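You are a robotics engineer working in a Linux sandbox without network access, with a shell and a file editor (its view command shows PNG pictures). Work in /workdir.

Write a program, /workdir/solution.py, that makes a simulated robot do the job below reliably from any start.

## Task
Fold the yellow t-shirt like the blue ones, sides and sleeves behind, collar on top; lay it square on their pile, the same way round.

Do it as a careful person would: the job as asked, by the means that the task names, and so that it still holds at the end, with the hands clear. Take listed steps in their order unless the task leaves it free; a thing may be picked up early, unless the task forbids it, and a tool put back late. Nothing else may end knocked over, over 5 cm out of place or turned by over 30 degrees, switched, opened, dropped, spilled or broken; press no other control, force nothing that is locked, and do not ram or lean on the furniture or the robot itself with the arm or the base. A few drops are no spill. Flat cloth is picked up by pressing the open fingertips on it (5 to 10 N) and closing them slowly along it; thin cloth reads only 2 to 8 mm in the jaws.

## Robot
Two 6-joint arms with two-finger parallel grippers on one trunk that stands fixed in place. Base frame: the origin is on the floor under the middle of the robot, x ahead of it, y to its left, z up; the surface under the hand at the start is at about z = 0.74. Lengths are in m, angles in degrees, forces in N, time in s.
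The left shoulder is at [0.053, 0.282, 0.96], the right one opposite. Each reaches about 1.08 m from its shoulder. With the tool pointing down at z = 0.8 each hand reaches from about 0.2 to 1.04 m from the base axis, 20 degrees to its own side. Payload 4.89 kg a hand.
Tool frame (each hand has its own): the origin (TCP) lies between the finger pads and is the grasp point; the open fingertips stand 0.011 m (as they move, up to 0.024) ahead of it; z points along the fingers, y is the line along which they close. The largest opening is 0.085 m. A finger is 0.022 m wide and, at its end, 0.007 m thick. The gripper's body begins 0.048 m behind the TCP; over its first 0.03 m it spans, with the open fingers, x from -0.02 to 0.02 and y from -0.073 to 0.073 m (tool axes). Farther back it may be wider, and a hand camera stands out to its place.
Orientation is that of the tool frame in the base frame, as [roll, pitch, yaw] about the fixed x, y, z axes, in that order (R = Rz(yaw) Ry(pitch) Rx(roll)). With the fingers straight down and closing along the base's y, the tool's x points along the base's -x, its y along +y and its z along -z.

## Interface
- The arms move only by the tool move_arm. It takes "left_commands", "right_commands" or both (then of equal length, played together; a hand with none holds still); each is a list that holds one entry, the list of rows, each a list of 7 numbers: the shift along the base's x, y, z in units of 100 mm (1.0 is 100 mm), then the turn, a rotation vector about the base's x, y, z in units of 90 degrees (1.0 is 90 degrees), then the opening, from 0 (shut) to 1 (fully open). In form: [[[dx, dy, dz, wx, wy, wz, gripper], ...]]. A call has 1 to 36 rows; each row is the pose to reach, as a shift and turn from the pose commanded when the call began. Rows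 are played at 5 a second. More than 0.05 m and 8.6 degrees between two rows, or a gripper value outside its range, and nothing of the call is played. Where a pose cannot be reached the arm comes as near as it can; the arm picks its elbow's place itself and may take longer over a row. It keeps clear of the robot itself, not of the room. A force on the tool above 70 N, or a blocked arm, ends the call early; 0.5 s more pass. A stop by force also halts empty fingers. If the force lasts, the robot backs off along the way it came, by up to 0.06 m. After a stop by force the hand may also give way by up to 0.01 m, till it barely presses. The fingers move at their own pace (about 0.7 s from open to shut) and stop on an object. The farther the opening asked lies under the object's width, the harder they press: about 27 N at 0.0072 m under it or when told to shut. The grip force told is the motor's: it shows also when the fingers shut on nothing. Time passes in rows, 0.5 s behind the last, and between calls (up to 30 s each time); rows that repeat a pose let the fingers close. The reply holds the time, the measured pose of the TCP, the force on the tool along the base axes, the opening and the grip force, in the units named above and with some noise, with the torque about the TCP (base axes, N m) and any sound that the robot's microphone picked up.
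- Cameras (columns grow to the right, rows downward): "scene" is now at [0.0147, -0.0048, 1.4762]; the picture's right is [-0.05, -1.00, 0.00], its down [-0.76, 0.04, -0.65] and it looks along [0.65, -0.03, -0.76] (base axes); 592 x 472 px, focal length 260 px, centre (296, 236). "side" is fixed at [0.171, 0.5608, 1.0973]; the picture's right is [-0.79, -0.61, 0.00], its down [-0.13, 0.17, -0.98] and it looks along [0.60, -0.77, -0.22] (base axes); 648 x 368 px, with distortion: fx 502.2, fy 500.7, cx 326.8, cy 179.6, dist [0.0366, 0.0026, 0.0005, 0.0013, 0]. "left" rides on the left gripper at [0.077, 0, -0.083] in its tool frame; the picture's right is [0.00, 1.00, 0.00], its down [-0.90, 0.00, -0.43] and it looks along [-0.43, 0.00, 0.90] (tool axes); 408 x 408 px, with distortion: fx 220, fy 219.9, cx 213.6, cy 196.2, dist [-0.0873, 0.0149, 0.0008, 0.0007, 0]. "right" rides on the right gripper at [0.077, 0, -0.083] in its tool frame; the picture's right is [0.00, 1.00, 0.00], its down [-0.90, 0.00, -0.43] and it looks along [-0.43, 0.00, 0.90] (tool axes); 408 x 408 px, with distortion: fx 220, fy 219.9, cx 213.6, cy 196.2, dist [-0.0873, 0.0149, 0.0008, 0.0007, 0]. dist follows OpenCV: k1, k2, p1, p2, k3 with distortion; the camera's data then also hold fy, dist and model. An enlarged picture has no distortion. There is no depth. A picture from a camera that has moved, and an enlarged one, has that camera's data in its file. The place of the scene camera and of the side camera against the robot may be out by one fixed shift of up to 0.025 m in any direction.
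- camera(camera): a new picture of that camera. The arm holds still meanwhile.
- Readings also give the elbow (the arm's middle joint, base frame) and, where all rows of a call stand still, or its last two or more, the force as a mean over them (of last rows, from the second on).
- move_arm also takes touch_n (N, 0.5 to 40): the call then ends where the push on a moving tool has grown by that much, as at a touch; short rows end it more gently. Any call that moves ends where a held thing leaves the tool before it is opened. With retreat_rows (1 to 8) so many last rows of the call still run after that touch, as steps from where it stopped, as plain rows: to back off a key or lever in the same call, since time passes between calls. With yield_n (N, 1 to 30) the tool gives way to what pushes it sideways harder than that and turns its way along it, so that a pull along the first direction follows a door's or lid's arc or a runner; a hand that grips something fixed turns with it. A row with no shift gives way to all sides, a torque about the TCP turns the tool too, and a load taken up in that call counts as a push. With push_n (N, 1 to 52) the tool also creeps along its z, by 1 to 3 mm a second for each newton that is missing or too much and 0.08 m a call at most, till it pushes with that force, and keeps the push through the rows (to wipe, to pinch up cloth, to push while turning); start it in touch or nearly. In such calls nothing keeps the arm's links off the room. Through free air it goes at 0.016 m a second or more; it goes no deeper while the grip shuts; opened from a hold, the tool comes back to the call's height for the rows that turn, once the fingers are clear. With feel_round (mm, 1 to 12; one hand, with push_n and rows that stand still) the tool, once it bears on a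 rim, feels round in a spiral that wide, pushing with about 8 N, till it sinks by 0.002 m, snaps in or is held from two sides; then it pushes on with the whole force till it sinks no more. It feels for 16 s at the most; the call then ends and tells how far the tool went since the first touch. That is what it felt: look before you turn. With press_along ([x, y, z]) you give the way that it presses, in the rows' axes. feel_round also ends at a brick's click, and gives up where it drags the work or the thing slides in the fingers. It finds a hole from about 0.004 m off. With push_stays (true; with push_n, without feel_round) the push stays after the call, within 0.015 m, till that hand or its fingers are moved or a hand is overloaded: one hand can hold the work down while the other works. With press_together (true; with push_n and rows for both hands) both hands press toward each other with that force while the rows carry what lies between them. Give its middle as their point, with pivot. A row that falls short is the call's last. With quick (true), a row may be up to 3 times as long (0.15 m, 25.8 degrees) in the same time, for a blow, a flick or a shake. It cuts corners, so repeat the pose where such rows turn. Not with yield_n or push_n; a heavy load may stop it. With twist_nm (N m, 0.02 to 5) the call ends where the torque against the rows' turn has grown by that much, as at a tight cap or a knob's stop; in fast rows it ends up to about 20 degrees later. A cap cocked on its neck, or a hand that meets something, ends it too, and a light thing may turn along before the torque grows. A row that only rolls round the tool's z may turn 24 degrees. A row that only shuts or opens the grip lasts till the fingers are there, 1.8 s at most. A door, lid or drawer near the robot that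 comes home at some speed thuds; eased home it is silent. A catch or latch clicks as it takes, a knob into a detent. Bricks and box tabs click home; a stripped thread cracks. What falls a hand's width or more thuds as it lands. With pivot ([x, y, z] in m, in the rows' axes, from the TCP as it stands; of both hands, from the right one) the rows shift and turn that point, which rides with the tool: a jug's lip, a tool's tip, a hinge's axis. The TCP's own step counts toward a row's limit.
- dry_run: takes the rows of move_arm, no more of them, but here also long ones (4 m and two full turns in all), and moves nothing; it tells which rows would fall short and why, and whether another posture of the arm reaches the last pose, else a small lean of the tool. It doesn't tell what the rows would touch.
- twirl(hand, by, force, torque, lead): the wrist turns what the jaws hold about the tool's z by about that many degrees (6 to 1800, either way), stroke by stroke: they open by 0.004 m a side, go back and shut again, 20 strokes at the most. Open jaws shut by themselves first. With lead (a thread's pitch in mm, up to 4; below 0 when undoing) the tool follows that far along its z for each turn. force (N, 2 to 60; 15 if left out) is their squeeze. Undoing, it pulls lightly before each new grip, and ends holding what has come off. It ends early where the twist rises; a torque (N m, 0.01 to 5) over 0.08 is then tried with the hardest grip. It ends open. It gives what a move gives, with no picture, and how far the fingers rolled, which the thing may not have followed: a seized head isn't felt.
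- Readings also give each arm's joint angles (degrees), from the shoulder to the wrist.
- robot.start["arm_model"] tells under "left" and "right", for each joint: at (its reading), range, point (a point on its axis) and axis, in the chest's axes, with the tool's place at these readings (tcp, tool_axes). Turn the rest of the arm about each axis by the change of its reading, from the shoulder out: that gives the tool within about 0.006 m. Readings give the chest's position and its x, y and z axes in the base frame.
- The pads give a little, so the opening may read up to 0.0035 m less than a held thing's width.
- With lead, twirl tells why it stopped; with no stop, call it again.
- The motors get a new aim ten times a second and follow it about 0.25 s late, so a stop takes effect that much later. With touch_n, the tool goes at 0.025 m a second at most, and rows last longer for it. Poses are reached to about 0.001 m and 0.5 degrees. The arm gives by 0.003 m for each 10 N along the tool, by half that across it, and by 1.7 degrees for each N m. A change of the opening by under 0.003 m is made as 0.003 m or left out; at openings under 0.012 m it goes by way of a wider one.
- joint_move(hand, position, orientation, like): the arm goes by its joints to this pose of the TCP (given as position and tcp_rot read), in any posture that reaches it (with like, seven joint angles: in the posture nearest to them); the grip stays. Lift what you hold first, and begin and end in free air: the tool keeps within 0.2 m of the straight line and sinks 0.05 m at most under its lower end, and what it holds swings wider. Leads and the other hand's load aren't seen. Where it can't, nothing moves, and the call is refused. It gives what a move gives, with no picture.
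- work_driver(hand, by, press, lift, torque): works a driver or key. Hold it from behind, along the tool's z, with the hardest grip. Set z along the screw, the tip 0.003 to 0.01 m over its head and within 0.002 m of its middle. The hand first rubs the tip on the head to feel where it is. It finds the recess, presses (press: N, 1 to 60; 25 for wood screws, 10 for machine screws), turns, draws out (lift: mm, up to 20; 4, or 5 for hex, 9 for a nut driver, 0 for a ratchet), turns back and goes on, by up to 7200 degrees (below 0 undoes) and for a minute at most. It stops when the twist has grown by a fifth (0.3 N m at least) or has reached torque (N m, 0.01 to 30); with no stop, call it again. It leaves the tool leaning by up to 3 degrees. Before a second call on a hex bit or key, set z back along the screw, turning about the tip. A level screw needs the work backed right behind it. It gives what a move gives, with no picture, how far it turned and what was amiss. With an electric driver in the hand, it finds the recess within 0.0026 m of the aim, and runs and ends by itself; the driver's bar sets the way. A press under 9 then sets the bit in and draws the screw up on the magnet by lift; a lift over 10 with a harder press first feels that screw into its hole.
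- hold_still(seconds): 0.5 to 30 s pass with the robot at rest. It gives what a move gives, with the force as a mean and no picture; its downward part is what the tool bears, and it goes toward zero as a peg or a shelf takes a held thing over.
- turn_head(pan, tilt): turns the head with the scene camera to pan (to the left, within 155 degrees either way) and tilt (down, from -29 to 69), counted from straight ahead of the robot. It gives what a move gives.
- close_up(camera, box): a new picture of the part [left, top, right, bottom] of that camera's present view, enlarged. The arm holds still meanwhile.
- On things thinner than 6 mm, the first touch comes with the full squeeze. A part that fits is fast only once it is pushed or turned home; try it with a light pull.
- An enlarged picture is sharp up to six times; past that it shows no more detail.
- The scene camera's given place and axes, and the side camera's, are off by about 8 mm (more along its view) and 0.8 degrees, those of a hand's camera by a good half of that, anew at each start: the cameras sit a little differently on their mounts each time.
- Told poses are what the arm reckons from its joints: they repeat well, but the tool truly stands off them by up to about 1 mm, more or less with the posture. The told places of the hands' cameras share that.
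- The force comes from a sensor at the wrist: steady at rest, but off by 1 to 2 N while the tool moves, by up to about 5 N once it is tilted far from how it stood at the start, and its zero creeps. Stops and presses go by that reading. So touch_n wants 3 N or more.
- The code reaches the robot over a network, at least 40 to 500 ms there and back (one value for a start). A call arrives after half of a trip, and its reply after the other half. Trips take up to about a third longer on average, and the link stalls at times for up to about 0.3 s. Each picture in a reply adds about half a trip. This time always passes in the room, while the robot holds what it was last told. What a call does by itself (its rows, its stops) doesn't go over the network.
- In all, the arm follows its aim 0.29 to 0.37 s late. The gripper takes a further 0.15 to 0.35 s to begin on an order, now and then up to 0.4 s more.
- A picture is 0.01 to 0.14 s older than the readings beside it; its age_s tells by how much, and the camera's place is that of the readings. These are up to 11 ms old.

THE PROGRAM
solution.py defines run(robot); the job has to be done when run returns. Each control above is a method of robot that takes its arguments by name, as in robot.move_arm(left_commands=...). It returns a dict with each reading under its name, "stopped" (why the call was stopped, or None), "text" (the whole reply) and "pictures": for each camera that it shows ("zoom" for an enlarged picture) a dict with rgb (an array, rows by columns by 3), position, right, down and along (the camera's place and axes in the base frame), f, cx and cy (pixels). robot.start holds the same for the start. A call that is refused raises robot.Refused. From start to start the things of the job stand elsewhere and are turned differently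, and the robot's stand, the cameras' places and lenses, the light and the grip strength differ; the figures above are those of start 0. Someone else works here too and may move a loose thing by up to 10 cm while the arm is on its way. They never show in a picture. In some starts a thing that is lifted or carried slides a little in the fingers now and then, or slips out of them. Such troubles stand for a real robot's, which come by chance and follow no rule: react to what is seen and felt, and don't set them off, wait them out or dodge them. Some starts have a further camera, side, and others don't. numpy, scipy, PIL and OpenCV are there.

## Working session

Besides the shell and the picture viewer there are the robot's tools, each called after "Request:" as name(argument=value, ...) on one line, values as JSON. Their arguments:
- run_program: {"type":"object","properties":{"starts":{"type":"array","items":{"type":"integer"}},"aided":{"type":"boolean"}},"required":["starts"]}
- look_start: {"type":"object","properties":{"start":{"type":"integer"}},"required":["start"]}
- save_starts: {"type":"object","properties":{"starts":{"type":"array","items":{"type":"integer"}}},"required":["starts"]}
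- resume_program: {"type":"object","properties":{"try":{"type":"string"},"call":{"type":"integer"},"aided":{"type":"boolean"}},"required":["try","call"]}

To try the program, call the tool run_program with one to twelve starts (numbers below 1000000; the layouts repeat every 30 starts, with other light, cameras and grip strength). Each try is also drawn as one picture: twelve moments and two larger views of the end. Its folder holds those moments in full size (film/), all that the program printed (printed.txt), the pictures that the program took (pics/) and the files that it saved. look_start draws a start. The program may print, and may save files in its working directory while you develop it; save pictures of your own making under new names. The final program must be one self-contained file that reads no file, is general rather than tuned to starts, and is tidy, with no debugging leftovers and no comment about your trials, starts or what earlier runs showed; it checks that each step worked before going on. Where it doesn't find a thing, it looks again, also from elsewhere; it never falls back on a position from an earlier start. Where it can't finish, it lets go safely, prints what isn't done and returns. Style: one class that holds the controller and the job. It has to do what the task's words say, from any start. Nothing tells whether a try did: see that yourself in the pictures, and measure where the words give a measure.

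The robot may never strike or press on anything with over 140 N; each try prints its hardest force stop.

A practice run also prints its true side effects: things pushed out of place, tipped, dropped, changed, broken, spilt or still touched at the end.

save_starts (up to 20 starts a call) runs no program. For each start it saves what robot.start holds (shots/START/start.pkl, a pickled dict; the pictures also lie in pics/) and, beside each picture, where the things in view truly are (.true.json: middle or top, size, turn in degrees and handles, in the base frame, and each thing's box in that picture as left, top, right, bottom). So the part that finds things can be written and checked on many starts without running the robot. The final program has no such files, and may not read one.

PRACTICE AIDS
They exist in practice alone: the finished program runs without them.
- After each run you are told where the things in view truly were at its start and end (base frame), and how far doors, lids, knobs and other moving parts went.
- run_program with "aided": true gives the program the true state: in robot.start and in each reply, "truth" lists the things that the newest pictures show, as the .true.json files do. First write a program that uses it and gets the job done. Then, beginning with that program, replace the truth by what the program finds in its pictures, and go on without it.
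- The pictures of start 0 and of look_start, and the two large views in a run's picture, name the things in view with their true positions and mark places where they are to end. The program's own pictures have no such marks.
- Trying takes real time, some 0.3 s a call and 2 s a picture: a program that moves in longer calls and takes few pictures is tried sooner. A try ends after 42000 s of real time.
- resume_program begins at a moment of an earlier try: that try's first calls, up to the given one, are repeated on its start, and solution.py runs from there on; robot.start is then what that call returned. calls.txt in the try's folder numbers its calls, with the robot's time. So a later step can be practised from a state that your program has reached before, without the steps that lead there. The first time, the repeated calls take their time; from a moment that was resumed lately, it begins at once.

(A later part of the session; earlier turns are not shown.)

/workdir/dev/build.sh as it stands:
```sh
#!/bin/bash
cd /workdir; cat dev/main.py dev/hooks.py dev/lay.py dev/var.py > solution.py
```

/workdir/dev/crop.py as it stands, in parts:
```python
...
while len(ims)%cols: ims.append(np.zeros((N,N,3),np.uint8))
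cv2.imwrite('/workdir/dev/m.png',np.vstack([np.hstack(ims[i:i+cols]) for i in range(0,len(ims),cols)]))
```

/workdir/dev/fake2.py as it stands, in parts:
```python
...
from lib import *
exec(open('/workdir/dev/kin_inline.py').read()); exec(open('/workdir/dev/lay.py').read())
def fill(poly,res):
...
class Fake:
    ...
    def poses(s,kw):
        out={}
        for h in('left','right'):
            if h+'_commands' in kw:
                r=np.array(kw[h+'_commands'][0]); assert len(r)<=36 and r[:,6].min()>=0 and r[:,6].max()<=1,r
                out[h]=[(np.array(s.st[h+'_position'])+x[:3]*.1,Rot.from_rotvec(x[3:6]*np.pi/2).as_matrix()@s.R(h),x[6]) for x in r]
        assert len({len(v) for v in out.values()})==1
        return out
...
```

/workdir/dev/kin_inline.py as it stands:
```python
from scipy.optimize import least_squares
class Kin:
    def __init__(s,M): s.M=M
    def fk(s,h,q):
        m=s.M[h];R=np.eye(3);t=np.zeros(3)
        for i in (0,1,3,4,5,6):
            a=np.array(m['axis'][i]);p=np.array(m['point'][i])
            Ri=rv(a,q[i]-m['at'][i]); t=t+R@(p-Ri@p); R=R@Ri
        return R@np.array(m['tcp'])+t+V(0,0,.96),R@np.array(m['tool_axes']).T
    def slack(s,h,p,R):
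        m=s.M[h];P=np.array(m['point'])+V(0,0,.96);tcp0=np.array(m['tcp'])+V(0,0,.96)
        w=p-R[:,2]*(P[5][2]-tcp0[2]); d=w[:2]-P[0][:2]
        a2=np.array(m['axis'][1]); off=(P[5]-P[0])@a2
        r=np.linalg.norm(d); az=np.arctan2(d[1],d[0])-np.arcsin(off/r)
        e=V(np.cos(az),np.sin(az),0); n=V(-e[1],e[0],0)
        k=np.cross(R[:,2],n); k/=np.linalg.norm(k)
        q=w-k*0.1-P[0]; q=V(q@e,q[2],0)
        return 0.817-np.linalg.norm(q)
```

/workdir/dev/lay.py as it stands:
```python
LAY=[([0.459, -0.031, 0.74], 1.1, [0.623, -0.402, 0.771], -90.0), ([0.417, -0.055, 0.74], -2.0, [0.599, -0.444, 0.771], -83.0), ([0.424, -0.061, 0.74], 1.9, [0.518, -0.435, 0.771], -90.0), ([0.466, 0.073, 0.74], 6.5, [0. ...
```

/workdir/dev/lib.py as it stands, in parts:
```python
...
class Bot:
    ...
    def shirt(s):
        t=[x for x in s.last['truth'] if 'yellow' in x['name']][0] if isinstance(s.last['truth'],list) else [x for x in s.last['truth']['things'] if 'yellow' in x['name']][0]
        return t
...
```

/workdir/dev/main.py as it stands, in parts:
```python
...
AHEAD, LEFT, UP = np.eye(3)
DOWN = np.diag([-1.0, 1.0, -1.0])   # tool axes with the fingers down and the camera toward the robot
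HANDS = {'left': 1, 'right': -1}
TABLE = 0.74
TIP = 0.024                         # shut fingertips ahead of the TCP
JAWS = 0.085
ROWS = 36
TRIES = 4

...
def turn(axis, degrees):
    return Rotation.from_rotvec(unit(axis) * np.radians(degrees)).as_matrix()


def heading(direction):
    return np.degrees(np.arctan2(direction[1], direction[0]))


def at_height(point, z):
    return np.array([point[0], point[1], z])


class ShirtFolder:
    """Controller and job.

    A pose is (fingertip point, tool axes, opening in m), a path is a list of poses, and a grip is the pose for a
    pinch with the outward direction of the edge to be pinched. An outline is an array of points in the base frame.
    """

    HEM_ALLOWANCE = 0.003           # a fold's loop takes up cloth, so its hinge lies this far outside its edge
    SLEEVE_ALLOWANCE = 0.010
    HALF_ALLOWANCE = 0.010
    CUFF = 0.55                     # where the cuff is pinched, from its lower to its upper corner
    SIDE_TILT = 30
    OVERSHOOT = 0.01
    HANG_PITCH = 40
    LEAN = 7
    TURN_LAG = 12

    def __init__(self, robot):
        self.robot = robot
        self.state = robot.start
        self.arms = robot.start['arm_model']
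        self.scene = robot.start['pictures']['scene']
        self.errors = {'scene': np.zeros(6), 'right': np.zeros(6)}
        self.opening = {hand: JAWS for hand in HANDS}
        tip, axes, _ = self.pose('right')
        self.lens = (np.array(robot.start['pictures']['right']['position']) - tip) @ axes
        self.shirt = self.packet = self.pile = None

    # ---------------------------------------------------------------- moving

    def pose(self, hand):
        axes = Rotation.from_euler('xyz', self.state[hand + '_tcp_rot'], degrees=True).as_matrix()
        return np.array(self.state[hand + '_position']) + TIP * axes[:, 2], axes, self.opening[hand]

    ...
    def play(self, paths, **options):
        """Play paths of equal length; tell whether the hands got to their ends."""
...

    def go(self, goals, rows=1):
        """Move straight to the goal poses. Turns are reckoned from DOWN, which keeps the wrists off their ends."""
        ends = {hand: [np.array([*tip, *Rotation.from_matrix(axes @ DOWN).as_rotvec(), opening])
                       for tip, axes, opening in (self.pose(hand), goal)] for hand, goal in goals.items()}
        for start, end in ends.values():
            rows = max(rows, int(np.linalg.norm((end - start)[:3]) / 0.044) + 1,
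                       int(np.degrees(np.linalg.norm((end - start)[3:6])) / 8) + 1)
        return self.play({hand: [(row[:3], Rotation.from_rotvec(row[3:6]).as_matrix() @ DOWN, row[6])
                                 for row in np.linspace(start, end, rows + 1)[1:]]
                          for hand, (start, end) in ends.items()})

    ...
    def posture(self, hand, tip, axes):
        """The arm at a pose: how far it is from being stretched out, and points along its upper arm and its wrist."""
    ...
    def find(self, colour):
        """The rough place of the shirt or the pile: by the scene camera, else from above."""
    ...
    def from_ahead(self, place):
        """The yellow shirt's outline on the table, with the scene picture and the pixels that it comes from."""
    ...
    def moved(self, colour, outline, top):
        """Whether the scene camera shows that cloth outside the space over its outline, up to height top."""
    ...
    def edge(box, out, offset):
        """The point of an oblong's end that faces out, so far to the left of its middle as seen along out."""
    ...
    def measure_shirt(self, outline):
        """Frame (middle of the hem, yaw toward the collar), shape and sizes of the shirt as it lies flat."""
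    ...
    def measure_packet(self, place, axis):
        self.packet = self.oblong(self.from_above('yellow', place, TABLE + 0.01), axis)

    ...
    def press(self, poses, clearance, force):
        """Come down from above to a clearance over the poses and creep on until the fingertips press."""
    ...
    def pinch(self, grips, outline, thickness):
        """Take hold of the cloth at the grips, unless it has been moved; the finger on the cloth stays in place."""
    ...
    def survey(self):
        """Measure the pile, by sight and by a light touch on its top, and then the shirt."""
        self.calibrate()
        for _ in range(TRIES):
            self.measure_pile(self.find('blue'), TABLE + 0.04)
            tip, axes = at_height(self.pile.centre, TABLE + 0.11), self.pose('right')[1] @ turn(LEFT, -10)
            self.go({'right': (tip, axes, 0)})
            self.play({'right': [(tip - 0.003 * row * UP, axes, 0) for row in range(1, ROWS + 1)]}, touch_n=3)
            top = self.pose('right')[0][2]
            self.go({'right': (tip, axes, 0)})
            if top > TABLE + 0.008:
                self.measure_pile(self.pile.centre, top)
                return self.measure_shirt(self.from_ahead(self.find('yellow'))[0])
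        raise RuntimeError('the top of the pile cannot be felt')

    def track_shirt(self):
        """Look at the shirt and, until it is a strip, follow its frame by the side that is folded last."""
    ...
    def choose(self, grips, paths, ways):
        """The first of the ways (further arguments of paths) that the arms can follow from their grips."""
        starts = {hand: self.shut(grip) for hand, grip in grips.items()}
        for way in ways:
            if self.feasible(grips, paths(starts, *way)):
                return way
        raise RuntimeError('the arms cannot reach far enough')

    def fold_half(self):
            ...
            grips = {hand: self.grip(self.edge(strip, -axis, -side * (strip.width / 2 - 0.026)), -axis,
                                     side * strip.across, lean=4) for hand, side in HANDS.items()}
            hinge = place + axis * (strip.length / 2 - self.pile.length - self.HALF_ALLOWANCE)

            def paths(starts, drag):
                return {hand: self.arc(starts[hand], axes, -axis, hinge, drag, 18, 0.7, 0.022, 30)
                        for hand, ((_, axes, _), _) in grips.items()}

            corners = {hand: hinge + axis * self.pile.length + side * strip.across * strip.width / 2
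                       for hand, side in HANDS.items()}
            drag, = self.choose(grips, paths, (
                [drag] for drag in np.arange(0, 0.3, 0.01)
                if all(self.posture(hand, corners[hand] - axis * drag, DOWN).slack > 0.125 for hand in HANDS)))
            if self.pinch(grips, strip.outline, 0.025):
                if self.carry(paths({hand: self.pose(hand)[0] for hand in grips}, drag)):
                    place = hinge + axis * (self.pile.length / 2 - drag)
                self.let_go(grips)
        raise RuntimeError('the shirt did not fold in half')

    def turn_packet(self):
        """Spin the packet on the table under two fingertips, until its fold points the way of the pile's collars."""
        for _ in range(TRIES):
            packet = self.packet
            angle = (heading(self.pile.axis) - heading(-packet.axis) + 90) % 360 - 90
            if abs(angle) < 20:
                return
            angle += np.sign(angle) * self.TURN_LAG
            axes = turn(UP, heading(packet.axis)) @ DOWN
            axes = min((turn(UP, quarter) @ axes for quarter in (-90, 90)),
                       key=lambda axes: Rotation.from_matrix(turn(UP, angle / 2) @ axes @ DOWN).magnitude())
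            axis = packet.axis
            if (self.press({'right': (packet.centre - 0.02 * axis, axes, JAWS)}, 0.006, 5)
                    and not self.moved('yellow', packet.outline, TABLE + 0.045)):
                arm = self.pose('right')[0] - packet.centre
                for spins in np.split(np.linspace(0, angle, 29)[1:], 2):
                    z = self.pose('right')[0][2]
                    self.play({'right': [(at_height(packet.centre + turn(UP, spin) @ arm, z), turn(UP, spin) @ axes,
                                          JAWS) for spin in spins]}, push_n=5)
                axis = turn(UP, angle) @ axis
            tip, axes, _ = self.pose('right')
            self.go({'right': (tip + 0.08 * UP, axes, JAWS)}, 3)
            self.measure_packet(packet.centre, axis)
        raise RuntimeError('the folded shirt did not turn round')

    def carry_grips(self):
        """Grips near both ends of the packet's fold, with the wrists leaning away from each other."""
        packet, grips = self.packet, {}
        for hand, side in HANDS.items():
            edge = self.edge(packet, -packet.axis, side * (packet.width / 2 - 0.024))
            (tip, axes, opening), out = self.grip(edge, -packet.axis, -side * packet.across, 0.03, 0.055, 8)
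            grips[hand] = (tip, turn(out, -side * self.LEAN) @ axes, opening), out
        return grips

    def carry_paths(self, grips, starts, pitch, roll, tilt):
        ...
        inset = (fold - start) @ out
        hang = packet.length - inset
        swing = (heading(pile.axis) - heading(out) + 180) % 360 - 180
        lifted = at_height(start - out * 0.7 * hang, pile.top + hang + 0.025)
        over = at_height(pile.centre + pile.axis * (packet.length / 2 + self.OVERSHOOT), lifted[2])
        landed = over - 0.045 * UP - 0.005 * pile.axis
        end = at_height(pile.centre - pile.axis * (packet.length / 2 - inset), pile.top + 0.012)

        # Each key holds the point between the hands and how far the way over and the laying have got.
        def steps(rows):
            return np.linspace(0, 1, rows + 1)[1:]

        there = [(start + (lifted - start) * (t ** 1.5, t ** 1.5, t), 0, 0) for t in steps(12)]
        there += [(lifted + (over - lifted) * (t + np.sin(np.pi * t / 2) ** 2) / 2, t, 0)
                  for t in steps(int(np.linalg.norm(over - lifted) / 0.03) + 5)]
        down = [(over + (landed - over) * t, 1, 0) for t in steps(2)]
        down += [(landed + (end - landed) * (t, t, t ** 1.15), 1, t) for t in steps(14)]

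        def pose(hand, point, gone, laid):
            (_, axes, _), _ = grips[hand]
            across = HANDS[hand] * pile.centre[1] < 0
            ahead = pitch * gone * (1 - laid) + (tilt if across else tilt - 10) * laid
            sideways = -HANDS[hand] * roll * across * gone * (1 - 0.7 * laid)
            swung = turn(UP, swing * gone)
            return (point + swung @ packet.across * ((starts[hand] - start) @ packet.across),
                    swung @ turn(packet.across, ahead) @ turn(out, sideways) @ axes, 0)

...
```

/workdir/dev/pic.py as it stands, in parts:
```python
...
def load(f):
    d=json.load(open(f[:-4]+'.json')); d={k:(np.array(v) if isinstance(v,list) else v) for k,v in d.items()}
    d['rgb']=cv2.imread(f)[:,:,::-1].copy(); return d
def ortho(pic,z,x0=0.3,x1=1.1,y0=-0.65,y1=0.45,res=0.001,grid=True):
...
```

```bash
cd /workdir; python - <<'E'
s=open('dev/main.py').read()
def rep(a,b):
    global s
    assert s.count(a)==1,a
    s=s.replace(a,b)
rep('''    HEM_ALLOWANCE = 0.003           # a fold's loop takes up cloth, so its hinge lies this far outside its edge
    SLEEVE_ALLOWANCE = 0.010
    HALF_ALLOWANCE = 0.010
    CUFF = 0.55                     # where the cuff is pinched, from its lower to its upper corner
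    SIDE_TILT = 30
    OVERSHOOT = 0.01
    HANG_PITCH = 40
    LEAN = 7
    TURN_LAG = 12
''','''    HEM_ALLOWANCE = 0.001           # a fold's loop takes up cloth, so its hinge lies this far outside its edge
    SLEEVE_ALLOWANCE = 0.007
    HALF_ALLOWANCE = 0.010
    CUFF = 0.55                     # where the cuff is pinched, from its lower to its upper corner
    SIDE_TILT = 30                  # how far the tools tip over with a side, so that its edge lands flat
    PIVOT = 0.02                    # the packet is swung about a point this far from its middle toward the collar
    TURN_LAG = 3                    # the cloth stays this far behind the hand that swings it
    LEAN = 7                        # each wrist leans outward by this much when both hold the packet
    HANG_PITCH = 40                 # how far the tools point ahead while the packet hangs
    OVERSHOOT = 0.01                # the collar is set down this far beyond the pile, as laying draws it back
''')
rep('''        """Move straight to the goal poses. Turns are reckoned from DOWN, which keeps the wrists off their ends."""
        ends = {hand: [np.array([*tip, *Rotation.from_matrix(axes @ DOWN).as_rotvec(), opening])
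''','''        """Move straight to the goal poses, turning by way of the middle of the wrists' range."""
        rest = {hand: turn(UP, self.bearing(hand, self.pose(hand)[0])) @ DOWN for hand in goals}
        ends = {hand: [np.array([*tip, *Rotation.from_matrix(axes @ rest[hand].T).as_rotvec(), opening])
''')
rep('''Rotation.from_rotvec(row[3:6]).as_matrix() @ DOWN, row[6])''','''Rotation.from_rotvec(row[3:6]).as_matrix() @ rest[hand], row[6])''')
rep('''    def go(self, goals, rows=1):
''','''    def bearing(self, hand, place):
        """The heading of a place from a shoulder, which is also the tool's yaw there with the wrist at its middle."""
        return heading(place - self.arms[hand]['point'][0] - self.state['chest position'])

    def go(self, goals, rows=1):
''')
a=s.index('    def turn_packet(self):'); b=s.index('    def carry_grips(self):')
s=s[:a]+'''    def turn_packet(self):
        """Swing the packet round by two fingertips on its fold, until the fold points the way of the pile's collars."""
        for _ in range(TRIES):
            packet = self.packet
            place, axis = packet.centre, packet.axis
            angle = (heading(self.pile.axis) - heading(-axis) + 90) % 360 - 90
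            if abs(angle) < 20:
                return
            pivot = place + self.PIVOT * axis
            spot = self.edge(packet, -axis, 0) + 0.024 * axis
            middle = self.bearing('right', pivot + turn(UP, angle) @ (spot - pivot))
            yaw = min(heading(axis) + np.array([-180, 0, 180]), key=lambda yaw: abs(yaw + angle / 2 - middle))
            angle = np.clip(yaw + angle + np.sign(angle) * self.TURN_LAG, middle - ROLL, middle + ROLL) - yaw
            if (self.press({'right': (spot, turn(UP, yaw) @ DOWN, JAWS)}, 0.006, 5)
                    and not self.moved('yellow', packet.outline, TABLE + 0.045)):
                for spins in np.split(np.linspace(0, angle, 29)[1:], 2):
                    z = self.pose('right')[0][2]
                    self.play({'right': [(at_height(pivot + turn(UP, spin) @ (spot - pivot), z),
                                          turn(UP, yaw + spin) @ DOWN, JAWS) for spin in spins]}, push_n=5)
                place, axis = pivot + turn(UP, angle) @ (place - pivot), turn(UP, angle) @ axis
            tip, axes, _ = self.pose('right')
            self.go({'right': (tip + 0.08 * UP, axes, JAWS)}, 3)
            self.measure_packet(place, axis)
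        raise RuntimeError('the folded shirt did not turn round')

'''+s[b:]
rep('''JAWS = 0.085
''','''JAWS = 0.085
ROLL = 168                          # how far a wrist may roll either way
''')
rep('''            corners = {hand: hinge + axis * self.pile.length + side * strip.across * strip.width / 2
''','''            corners = {hand: hinge + axis * (self.pile.length + 2 * self.PIVOT) + side * strip.across * strip.width / 2
''')
rep('''        # Each key holds the point between the hands and how far the way over and the laying have got.
''','''        # Each key holds the point between the hands and how far the lifting, the way over and the laying have got.
''')
rep('''(t ** 1.5, t ** 1.5, t), 0, 0) for t in steps(12)]''','''(t ** 1.5, t ** 1.5, t), t, 0, 0) for t in steps(12)]''')
rep('''** 2) / 2, t, 0)''','''** 2) / 2, 1, t, 0)''')
rep('''(landed - over) * t, 1, 0) for''','''(landed - over) * t, 1, 1, 0) for''')
rep('''(t, t, t ** 1.15), 1, t) for''','''(t, t, t ** 1.15), 1, 1, t) for''')
rep('''        def pose(hand, point, gone, laid):''','''        def pose(hand, point, raised, gone, laid):''')
rep('''            return (point + swung @ packet.across * ((starts[hand] - start) @ packet.across),
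''','''            return (point + swung @ turn(packet.across, 90 * (raised + laid)) @ at_height(starts[hand] - start, 0),
''')
open('dev/main.py','w').write(s)
E
cp dev/main.py solution.py; awk 'length>120' dev/main.py; (python /tmp/t.py $(seq 0 14) > /tmp/o1.txt 2>&1 & python /tmp/t.py $(seq 15 29) > /tmp/o2.txt 2>&1; wait); cat /tmp/o1.txt /tmp/o2.txt | grep -v "lies folded"
```

```text
0 [0.0, 0.0]     [ 47 357 240 183] 0.1s | [0.0, 0.0]     [ 12 394 242 187] 0.1s | [0.15]         [ 80 526 438 139] 0.1s | grip 87 | [55, 0, 40]    [  9 550 211 156] 0.2s
1 [0.0, 0.0]     [101 365 253 183] 0.1s | [0.0, 0.0]     [ 23 447 251 188] 0.1s | [0.14]         [ 84 563 419 141] 0.1s | grip 113 | [55, 5, 40]    [  8 538 153 139] 0.5s
2 [0.0, 0.0]     [ 94 361 252 181] 0.1s | [0.0, 0.0]     [ 21 440 259 189] 0.1s | [0.13]         [ 83 560 408 139] 0.1s | grip 89 | [55, 0, 33]    [ 38 609 131 135] 0.5s
3 [0.0, 16.0]    [ 22 472 243 185] 0.1s | [0.0, 0.0]     [ 76 312 252 184] 0.1s | [0.21]         [ 79 577 420 141] 0.1s | grip 90 | [40, 0, 40]    [ 69 596 249 179] 0.1s
4 [0.0, 0.0]     [ 65 305 236 180] 0.1s | [0.0, 16.0]    [ 20 463 258 189] 0.1s | [0.2]          [ 81 590 384 140] 0.1s | grip 93 | [70, 15, 33]   [ 11 542 136 145] 1.8s
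5 [0.01, 16.0]   [  9 459 261 192] 0.1s | [0.0, 0.0]     [ 62 290 227 180] 0.1s | [0.21]         [ 85 604 363 141] 0.1s | grip 52 | [40, 0, 40]    [ 84 636 189 162] 0.2s
6 [0.01, 16.0]   [  8 455 238 185] 0.1s | [0.0, 0.0]     [ 59 295 240 182] 0.1s | [0.23]         [ 85 583 412 141] 0.1s | grip 61 | [40, 0, 40]    [ 80 550 240 164] 0.1s
7 [0.0, 16.0]    [ 32 457 258 189] 0.1s | [0.0, 0.0]     [ 60 317 236 181] 0.1s | [0.19]         [ 83 573 402 141] 0.1s | grip 88 | [70, 0, 40]    [ 14 480 318 185] 0.4s
8 [0.0, 0.0]     [ 88 370 255 182] 0.1s | [0.0, 0.0]     [ 28 434 256 189] 0.1s | [0.13]         [ 86 549 421 141] 0.1s | grip 100 | [70, 5, 40]    [ 19 570 144 142] 0.8s
9 [0.0, 0.0]     [125 409 251 185] 0.1s | [0.0, 0.0]     [ 66 469 262 185] 0.1s | [0.09]         [ 78 541 442 140] 0.1s | grip 97 | [40, 0, 33]    [ 18 624 130 136] 0.2s
10 [0.0, 0.0]     [120 321 226 179] 0.1s | [0.0, 8.0]     [ 24 517 291 200] 0.1s | [0.13]         [ 85 628 325 141] 0.1s | grip 105 | [55, 10, 26]   [ 11 504 147 137] 1.0s
11 [0.0, 16.0]    [ 30 507 264 191] 0.2s | [0.0, 0.0]     [109 315 241 180] 0.1s | [0.18]         [ 80 611 374 141] 0.1s | grip 55 | [40, 0, 40]    [ 82 573 228 164] 0.2s
12 [0.0, 0.0]     [ 74 406 263 185] 0.2s | [0.0, 0.0]     [ 61 417 256 185] 0.1s | [0.1]          [ 78 503 462 141] 0.1s | grip 76 | [55, 0, 40]    [  9 558 237 171] 0.2s
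13 [0.0, 0.0]     [ 77 282 231 179] 0.1s | [0.01, 16.0]   [  9 470 266 195] 0.1s | [0.2]          [ 82 611 350 141] 0.1s | grip 91 | [70, 10, 40]   [ 17 557 146 146] 1.5s
14 [0.0, 0.0]     [ 62 406 261 187] 0.1s | [0.0, 0.0]     [ 60 407 252 185] 0.1s | [0.11]         [ 81 503 458 140] 0.1s | grip 78 | [40, 0, 40]    [ 44 618 183 157] 0.2s
15 [0.0, 0.0]     [ 71 400 255 184] 0.1s | [0.0, 0.0]     [ 56 416 260 187] 0.1s | [0.1]          [ 80 506 452 140] 0.1s | grip 81 | [55, 0, 40]    [ 18 568 210 160] 0.2s
16 [0.0, 0.0]     [ 33 368 241 186] 0.1s | [0.0, 0.0]     [ 24 378 237 185] 0.1s | [0.15]         [ 82 502 462 140] 0.1s | grip 80 | [40, 0, 33]    [ 54 614 218 170] 0.2s
17 [0.0, 0.0]     [121 403 254 186] 0.0s | [0.0, 0.0]     [ 59 463 256 186] 0.1s | [0.11]         [ 86 544 445 141] 0.1s | grip 119 | [40, 0, 26]    [ 31 579 134 131] 0.3s
18 [0.0, 0.0]     [  8 416 242 188] 0.1s | [0.0, 0.0]     [ 70 350 247 183] 0.1s | [0.16]         [ 87 553 423 141] 0.1s | grip 74 | [40, 0, 40]    [ 51 599 211 164] 0.2s
19 [0.0, 0.0]     [148 382 232 181] 0.1s | [0.0, 0.0]     [ 49 496 284 194] 0.1s | [0.08]         [ 85 579 385 140] 0.1s | grip 87 | [70, 20, 40]   [  8 508 218 171] 2.6s
20 [0.0, 0.0]     [ 97 312 246 182] 0.1s | [0.0, 16.0]    [ 22 496 252 188] 0.1s | [0.2]          [ 81 603 391 141] 0.1s | grip 103 | [70, 0, 33]    [  8 574 134 134] 0.7s
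21 [0.0, 0.0]     [ 62 343 243 182] 0.0s | [0.0, 8.0]     [ 31 432 252 188] 0.1s | [0.16]         [ 80 547 425 141] 0.1s | grip 76 | [55, 0, 33]    [ 30 532 140 126] 0.3s
22 [0.0, 0.0]     [ 94 388 260 184] 0.1s | [0.0, 0.0]     [ 46 439 258 187] 0.1s | [0.11]         [ 80 535 436 140] 0.1s | grip 97 | [55, 0, 33]    [ 24 578 144 137] 0.3s
23 [0.0, 0.0]     [ 89 296 242 180] 0.1s | [0.0, 16.0]    [ 12 488 261 192] 0.1s | [0.2]          [ 80 617 360 141] 0.1s | grip 116 | [70, 10, 33]   [ 12 522 128 135] 1.5s
24 [0.0, 0.0]     [ 89 358 260 184] 0.1s | [0.0, 0.0]     [ 15 433 239 186] 0.1s | [0.16]         [ 84 555 433 141] 0.1s | grip 93 | [55, 0, 40]    [ 10 627 137 143] 0.2s
25 [0.0, 0.0]     [ 96 374 261 185] 0.1s | [0.0, 0.0]     [ 29 440 243 185] 0.1s | [0.14]         [ 80 543 444 141] 0.1s | grip 101 | [70, 5, 40]    [ 13 559 180 152] 1.0s
26 [0.0, 0.0]     [ 50 399 250 185] 0.1s | [0.0, 0.0]     [ 54 395 253 186] 0.1s | [0.12]         [ 82 499 463 141] 0.1s | grip 68 | [40, 0, 40]    [ 34 626 142 142] 0.1s
27 [0.0, 16.0]    [ 26 476 255 189] 0.1s | [0.0, 0.0]     [ 79 313 246 181] 0.1s | [0.2]          [ 83 592 395 140] 0.1s | grip 90 | [40, 0, 40]    [ 12 509 315 188] 0.2s
28 [0.0, 0.0]     [ 98 327 251 184] 0.1s | [0.0, 8.0]     [ 11 470 239 185] 0.1s | [0.2]          [ 87 585 417 141] 0.1s | grip 101 | [70, 0, 26]    [ 19 588 134 137] 0.8s
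29 [0.0, 0.0]     [ 86 396 256 183] 0.1s | [0.0, 0.0]     [ 53 433 266 189] 0.1s | [0.1]          [ 88 525 437 140] 0.1s | grip 87 | [40, 0, 40]    [ 53 649 158 151] 0.2s
```

```bash
cd /workdir; diff <(cat dev/main.py) solution.py && echo same; ls shots/0 shots/0/pics; python - <<'E'
import json,glob
f=sorted(glob.glob('/workdir/shots/6/pics/*scene*.true.json'))[0]; print(json.dumps(json.load(open(f)))[:1500])
E
cat dev/pic.py
```

```text
same
shots/0:
pics
start.pkl

shots/0/pics:
000_left.json
000_left.png
000_left.true.json
000_right.json
000_right.png
000_right.true.json
000_scene.json
000_scene.png
000_scene.true.json
000_side.json
000_side.png
000_side.true.json
{"time_s": 0.0, "things": [{"name": "yellow t-shirt", "centre": [0.717, 0.106, 0.742], "corners": [[0.472, 0.252, 0.742], [0.5, -0.08, 0.742], [0.853, -0.136, 0.743], [0.81, 0.367, 0.743]], "top_z": 0.748, "own_corners": [[0.5, -0.08, 0.742], [0.472, 0.252, 0.742], [0.81, 0.367, 0.743], [0.853, -0.136, 0.743]], "lies_open": 1.0, "neck": [0.919, 0.123, 0.742], "box": [235, 190, 355, 273]}, {"name": "folded blue t-shirt", "centre": [0.612, -0.283, 0.771], "size": [0.189, 0.229, 0.021], "yaw": -80.0, "tilt": 0, "foot_top_z": [0.761, 0.782], "box": [367, 226, 433, 275]}, {"name": "folded blue t-shirt", "centre": [0.623, -0.271, 0.75], "size": [0.189, 0.229, 0.021], "yaw": -83.0, "tilt": 0, "foot_top_z": [0.738, 0.762], "box": [365, 232, 427, 277]}]}
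import json,cv2,numpy as np,sys
sys.path.insert(0,'/workdir/dev')
from lib import *
def load(f):
    d=json.load(open(f[:-4]+'.json')); d={k:(np.array(v) if isinstance(v,list) else v) for k,v in d.items()}
    d['rgb']=cv2.imread(f)[:,:,::-1].copy(); return d
def ortho(pic,z,x0=0.3,x1=1.1,y0=-0.65,y1=0.45,res=0.001,grid=True):
    X,Y=np.meshgrid(np.arange(x1,x0,-res),np.arange(y1,y0,-res),indexing='ij')
    uv=project(pic,np.stack([X,Y,np.full_like(X,z)],-1)).astype(np.float32)
    im=cv2.remap(pic['rgb'],uv[...,0],uv[...,1],cv2.INTER_LINEAR)[:,:,::-1].copy()
    if grid:
        ov=im.copy()
        for x in np.arange(np.ceil(x0/0.05)*0.05,x1,0.05):
            r=int(round((x1-x)/res)); cv2.line(ov,(0,r),(im.shape[1],r),(0,0,0),1); cv2.putText(im,'%.2f'%x,(0,r),0,0.4,(0,0,255));cv2.putText(ov,'%.2f'%x,(0,r),0,0.4,(0,0,255))
        for y in np.arange(np.ceil(y0/0.05)*0.05,y1,0.05):
            c=int(round((y1-y)/res)); cv2.line(ov,(c,0),(c,im.shape[0]),(0,0,0),1); cv2.putText(im,'%.2f'%y,(c,12),0,0.4,(0,0,255));cv2.putText(ov,'%.2f'%y,(c,12),0,0.4,(0,0,255))
        im=cv2.addWeighted(im,0.7,ov,0.3,0)
    return im
```

```bash
cd /workdir; cat > /tmp/m3.py <<'E'
import sys;sys.path.insert(0,'/workdir/dev')
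from pic import *
exec(open('/workdir/dev/lay.py').read())
drag=[.15,.14,.13,.21,.2,.21,.23,.19,.13,.09,.13,.18,.1,.2,.11,.1,.15,.11,.16,.08,.2,.16,.11,.2,.16,.14,.12,.2,.2,.1]
ims=[]
for n in range(30):
    p=load(f'/workdir/shots/{n}/pics/000_scene.png'); res=0.003
    im=ortho(p,0.74,0.15,1.0,-0.65,0.4,res,grid=False)
    o=LAY[n][0]; x=o[0]+0.198-drag[n]
    r=int((1.0-x)/res); c=int((0.4-o[1])/res); cv2.line(im,(c-32,r),(c+32,r),(0,0,255),1)
    cv2.putText(im,f'{n} {x:.2f}',(3,14),0,0.5,(0,0,255),1); ims.append(im)
cv2.imwrite('/workdir/dev/m.png',np.vstack([np.hstack(ims[i:i+6]) for i in range(0,30,6)]))
E
python /tmp/m3.py
```

```text
(no output)
```

View /workdir/dev/m.png

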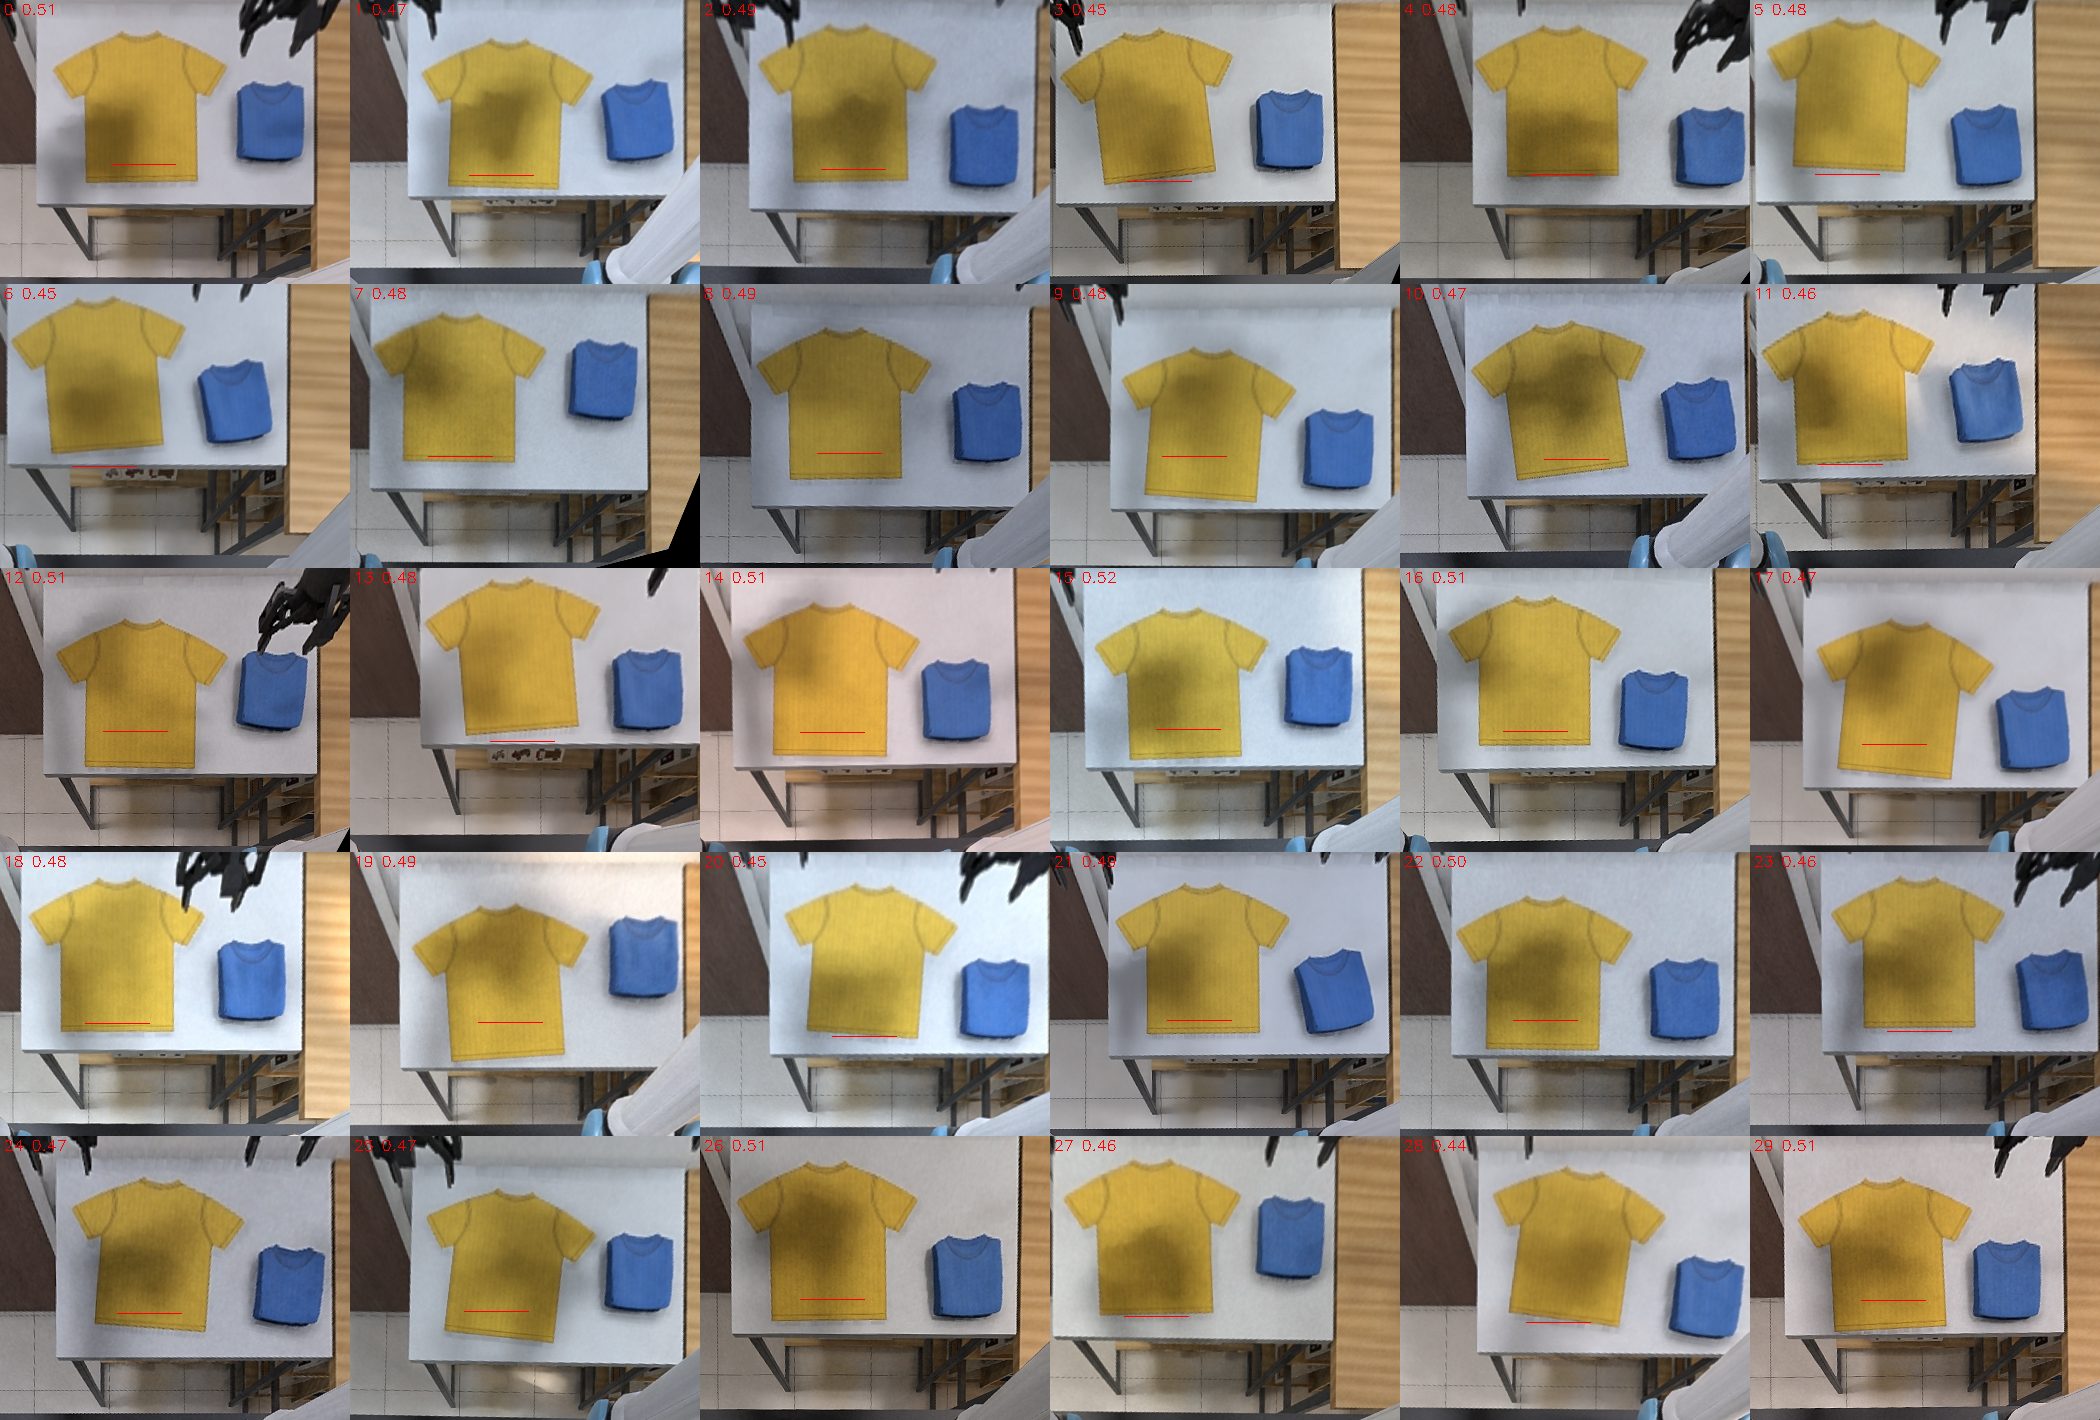

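```bash
cd /workdir; python - <<'E'
s=open('dev/main.py').read()
def rep(a,b):
    global s
    assert s.count(a)==1,a
    s=s.replace(a,b)
a=s.index("            corners = {hand: hinge + axis * (self.pile.length + 2"); b=s.index("            if self.pinch(grips, strip.outline, 0.025):")
s=s[:a]+'''            def slack(drag):
                end = hinge + axis * (self.pile.length + 2 * self.PIVOT - drag)
                return min(self.posture(hand, end + side * strip.across * strip.width / 2, DOWN).slack
                           for hand, side in HANDS.items())

            ways = np.arange(0, max(0.01, hinge[0] - self.brink), 0.01)[:, None]
            drag, = self.choose(grips, paths, sorted(ways, key=lambda way: abs(slack(*way) - 0.13)))
'''+s[b:]
rep('''                return self.measure_shirt(self.from_ahead(self.find('yellow'))[0])
''','''                self.measure_shirt(self.from_ahead(self.find('yellow'))[0])
                self.brink = min(self.shirt.origin[0], self.pile.outline[:, 0].min())
                return
''')
rep('''        self.shirt = self.packet = self.pile = None
''','''        self.shirt = self.packet = self.pile = None
        self.brink = None           # the least x at which cloth was seen to lie, so there is table up to it
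''')
open('dev/main.py','w').write(s)
E
cp dev/main.py solution.py; awk 'length>120' dev/main.py; (python /tmp/t.py $(seq 0 14) > /tmp/o1.txt 2>&1 & python /tmp/t.py $(seq 15 29) > /tmp/o2.txt 2>&1; wait); cat /tmp/o1.txt /tmp/o2.txt | grep -v "lies folded" | awk -F'|' '{print substr($1,1,3) $3 "|" $4 "|" $5}'; python dev/fake2.py 10 21 28
```

```text
0 [ [0.15]         [ 80 526 438 139] 0.1s | grip 87 | [55, 0, 40]    [  9 550 211 156] 0.2s
1 [ [0.14]         [ 84 563 419 141] 0.1s | grip 113 | [55, 5, 40]    [  8 538 153 139] 0.5s
2 [ [0.13]         [ 83 560 408 139] 0.1s | grip 89 | [55, 0, 33]    [ 38 609 131 135] 0.4s
3 [ [0.2]          [ 70 572 422 141] 0.1s | grip 80 | [40, 0, 40]    [ 69 596 249 179] 0.1s
4 [ [0.2]          [ 81 590 384 140] 0.1s | grip 93 | [70, 15, 33]   [ 11 542 136 145] 2.3s
5 [ [0.21]         [ 85 604 363 141] 0.2s | grip 52 | [40, 0, 40]    [ 84 636 189 162] 0.2s
6 [ [0.2]          [ 58 567 419 141] 0.1s | grip 33 | [40, 0, 40]    [ 66 550 240 163] 0.1s
7 [ [0.19]         [ 83 573 402 141] 0.0s | grip 88 | [70, 0, 40]    [ 14 480 318 185] 0.4s
8 [ [0.13]         [ 86 549 421 141] 0.1s | grip 100 | [70, 5, 40]    [ 19 570 144 142] 0.5s
9 [ [0.1]          [ 88 546 439 140] 0.1s | grip 106 | [40, 0, 33]    [ 18 624 130 136] 0.1s
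10  [0.13]         [ 85 628 325 141] 0.1s | grip 105 | [55, 10, 26]   [ 11 504 147 137] 1.0s
11  [0.18]         [ 80 611 374 141] 0.1s | grip 55 | [40, 0, 40]    [ 82 573 228 164] 0.1s
12  [0.11]         [ 87 509 460 141] 0.1s | grip 85 | [55, 0, 40]    [  9 558 237 171] 0.2s
13  [0.2]          [ 82 611 350 141] 0.1s | grip 91 | [70, 10, 40]   [ 17 557 146 146] 0.9s
14  [0.11]         [ 81 503 458 140] 0.1s | grip 78 | [40, 0, 40]    [ 44 618 183 157] 0.1s
15  [0.1]          [ 80 506 452 140] 0.1s | grip 81 | [55, 0, 40]    [ 18 568 210 160] 0.3s
16  [0.15]         [ 82 502 462 140] 0.1s | grip 80 | [40, 0, 33]    [ 54 614 218 170] 0.2s
17  [0.11]         [ 86 544 445 141] 0.1s | grip 119 | [40, 0, 26]    [ 31 579 134 131] 0.2s
18  [0.16]         [ 87 553 423 141] 0.1s | grip 74 | [40, 0, 40]    [ 51 599 211 164] 0.2s
19  [0.08]         [ 85 579 385 140] 0.1s | grip 87 | [70, 20, 40]   [  8 508 218 171] 2.2s
20  [0.2]          [ 81 603 391 141] 0.1s | grip 103 | [70, 0, 33]    [  8 574 134 134] 0.5s
21  [0.16]         [ 80 547 425 141] 0.1s | grip 76 | [55, 0, 33]    [ 30 532 140 126] 0.2s
22  [0.11]         [ 80 535 436 140] 0.1s | grip 97 | [55, 0, 33]    [ 24 578 144 137] 0.3s
23  [0.2]          [ 80 617 360 141] 0.1s | grip 116 | [70, 10, 33]   [ 12 522 128 135] 1.3s
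24  [0.16]         [ 84 555 433 141] 0.1s | grip 93 | [55, 0, 40]    [ 10 627 137 143] 0.1s
25  [0.14]         [ 80 543 444 141] 0.1s | grip 101 | [70, 5, 40]    [ 13 559 180 152] 0.7s
26  [0.12]         [ 82 499 463 141] 0.1s | grip 68 | [40, 0, 40]    [ 34 626 142 142] 0.1s
27  [0.2]          [ 83 592 395 140] 0.1s | grip 90 | [40, 0, 40]    [ 12 509 315 188] 0.1s
28  [0.2]          [ 87 585 417 141] 0.1s | grip 101 | [70, 0, 26]    [ 19 588 134 137] 0.6s
29  [0.1]          [ 88 525 437 140] 0.1s | grip 87 | [40, 0, 40]    [ 53 649 158 151] 0.1s
The yellow shirt lies folded on the pile.
10 rows 477 calls 52 pics 26 dry 4 t 153 cpu 6 [-0.121 -0.102] [0.123 0.101]
The yellow shirt lies folded on the pile.
21 rows 476 calls 52 pics 26 dry 4 t 153 cpu 6 [-0.12  -0.102] [0.123 0.102]
The yellow shirt lies folded on the pile.
28 rows 486 calls 52 pics 26 dry 4 t 155 cpu 6 [-0.121 -0.101] [0.122 0.101]
```

```bash
cd /workdir; cat > dev/var.py <<'E'
MODE='all'
VAR={4:dict(PIVOT=0.0),5:dict(PIVOT=0.0,HEM_ALLOWANCE=-0.001),23:dict(PIVOT=0.0),9:dict(PIVOT=0.04),19:dict(PIVOT=0.04,HEM_ALLOWANCE=-0.001),28:dict(HEM_ALLOWANCE=-0.001)}
E
bash dev/build.sh; python dev/fake2.py 9 2>&1 | tail -3; python -c "
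for l,b in zip((3,4,5,6,9,10,11,13,19,21,23,28),(40,133,777,1500,2222,3100,5050,9999,12345,20000,27000,33000)): print(b*30+l,end=',')"
```

```text
The yellow shirt lies folded on the pile.
9 rows 480 calls 53 pics 38 dry 4 t 154 cpu 6 [-0.12 -0.1 ] [0.123 0.101]
1203,3994,23315,45006,66669,93010,151511,299983,370369,600021,810023,990028,
```

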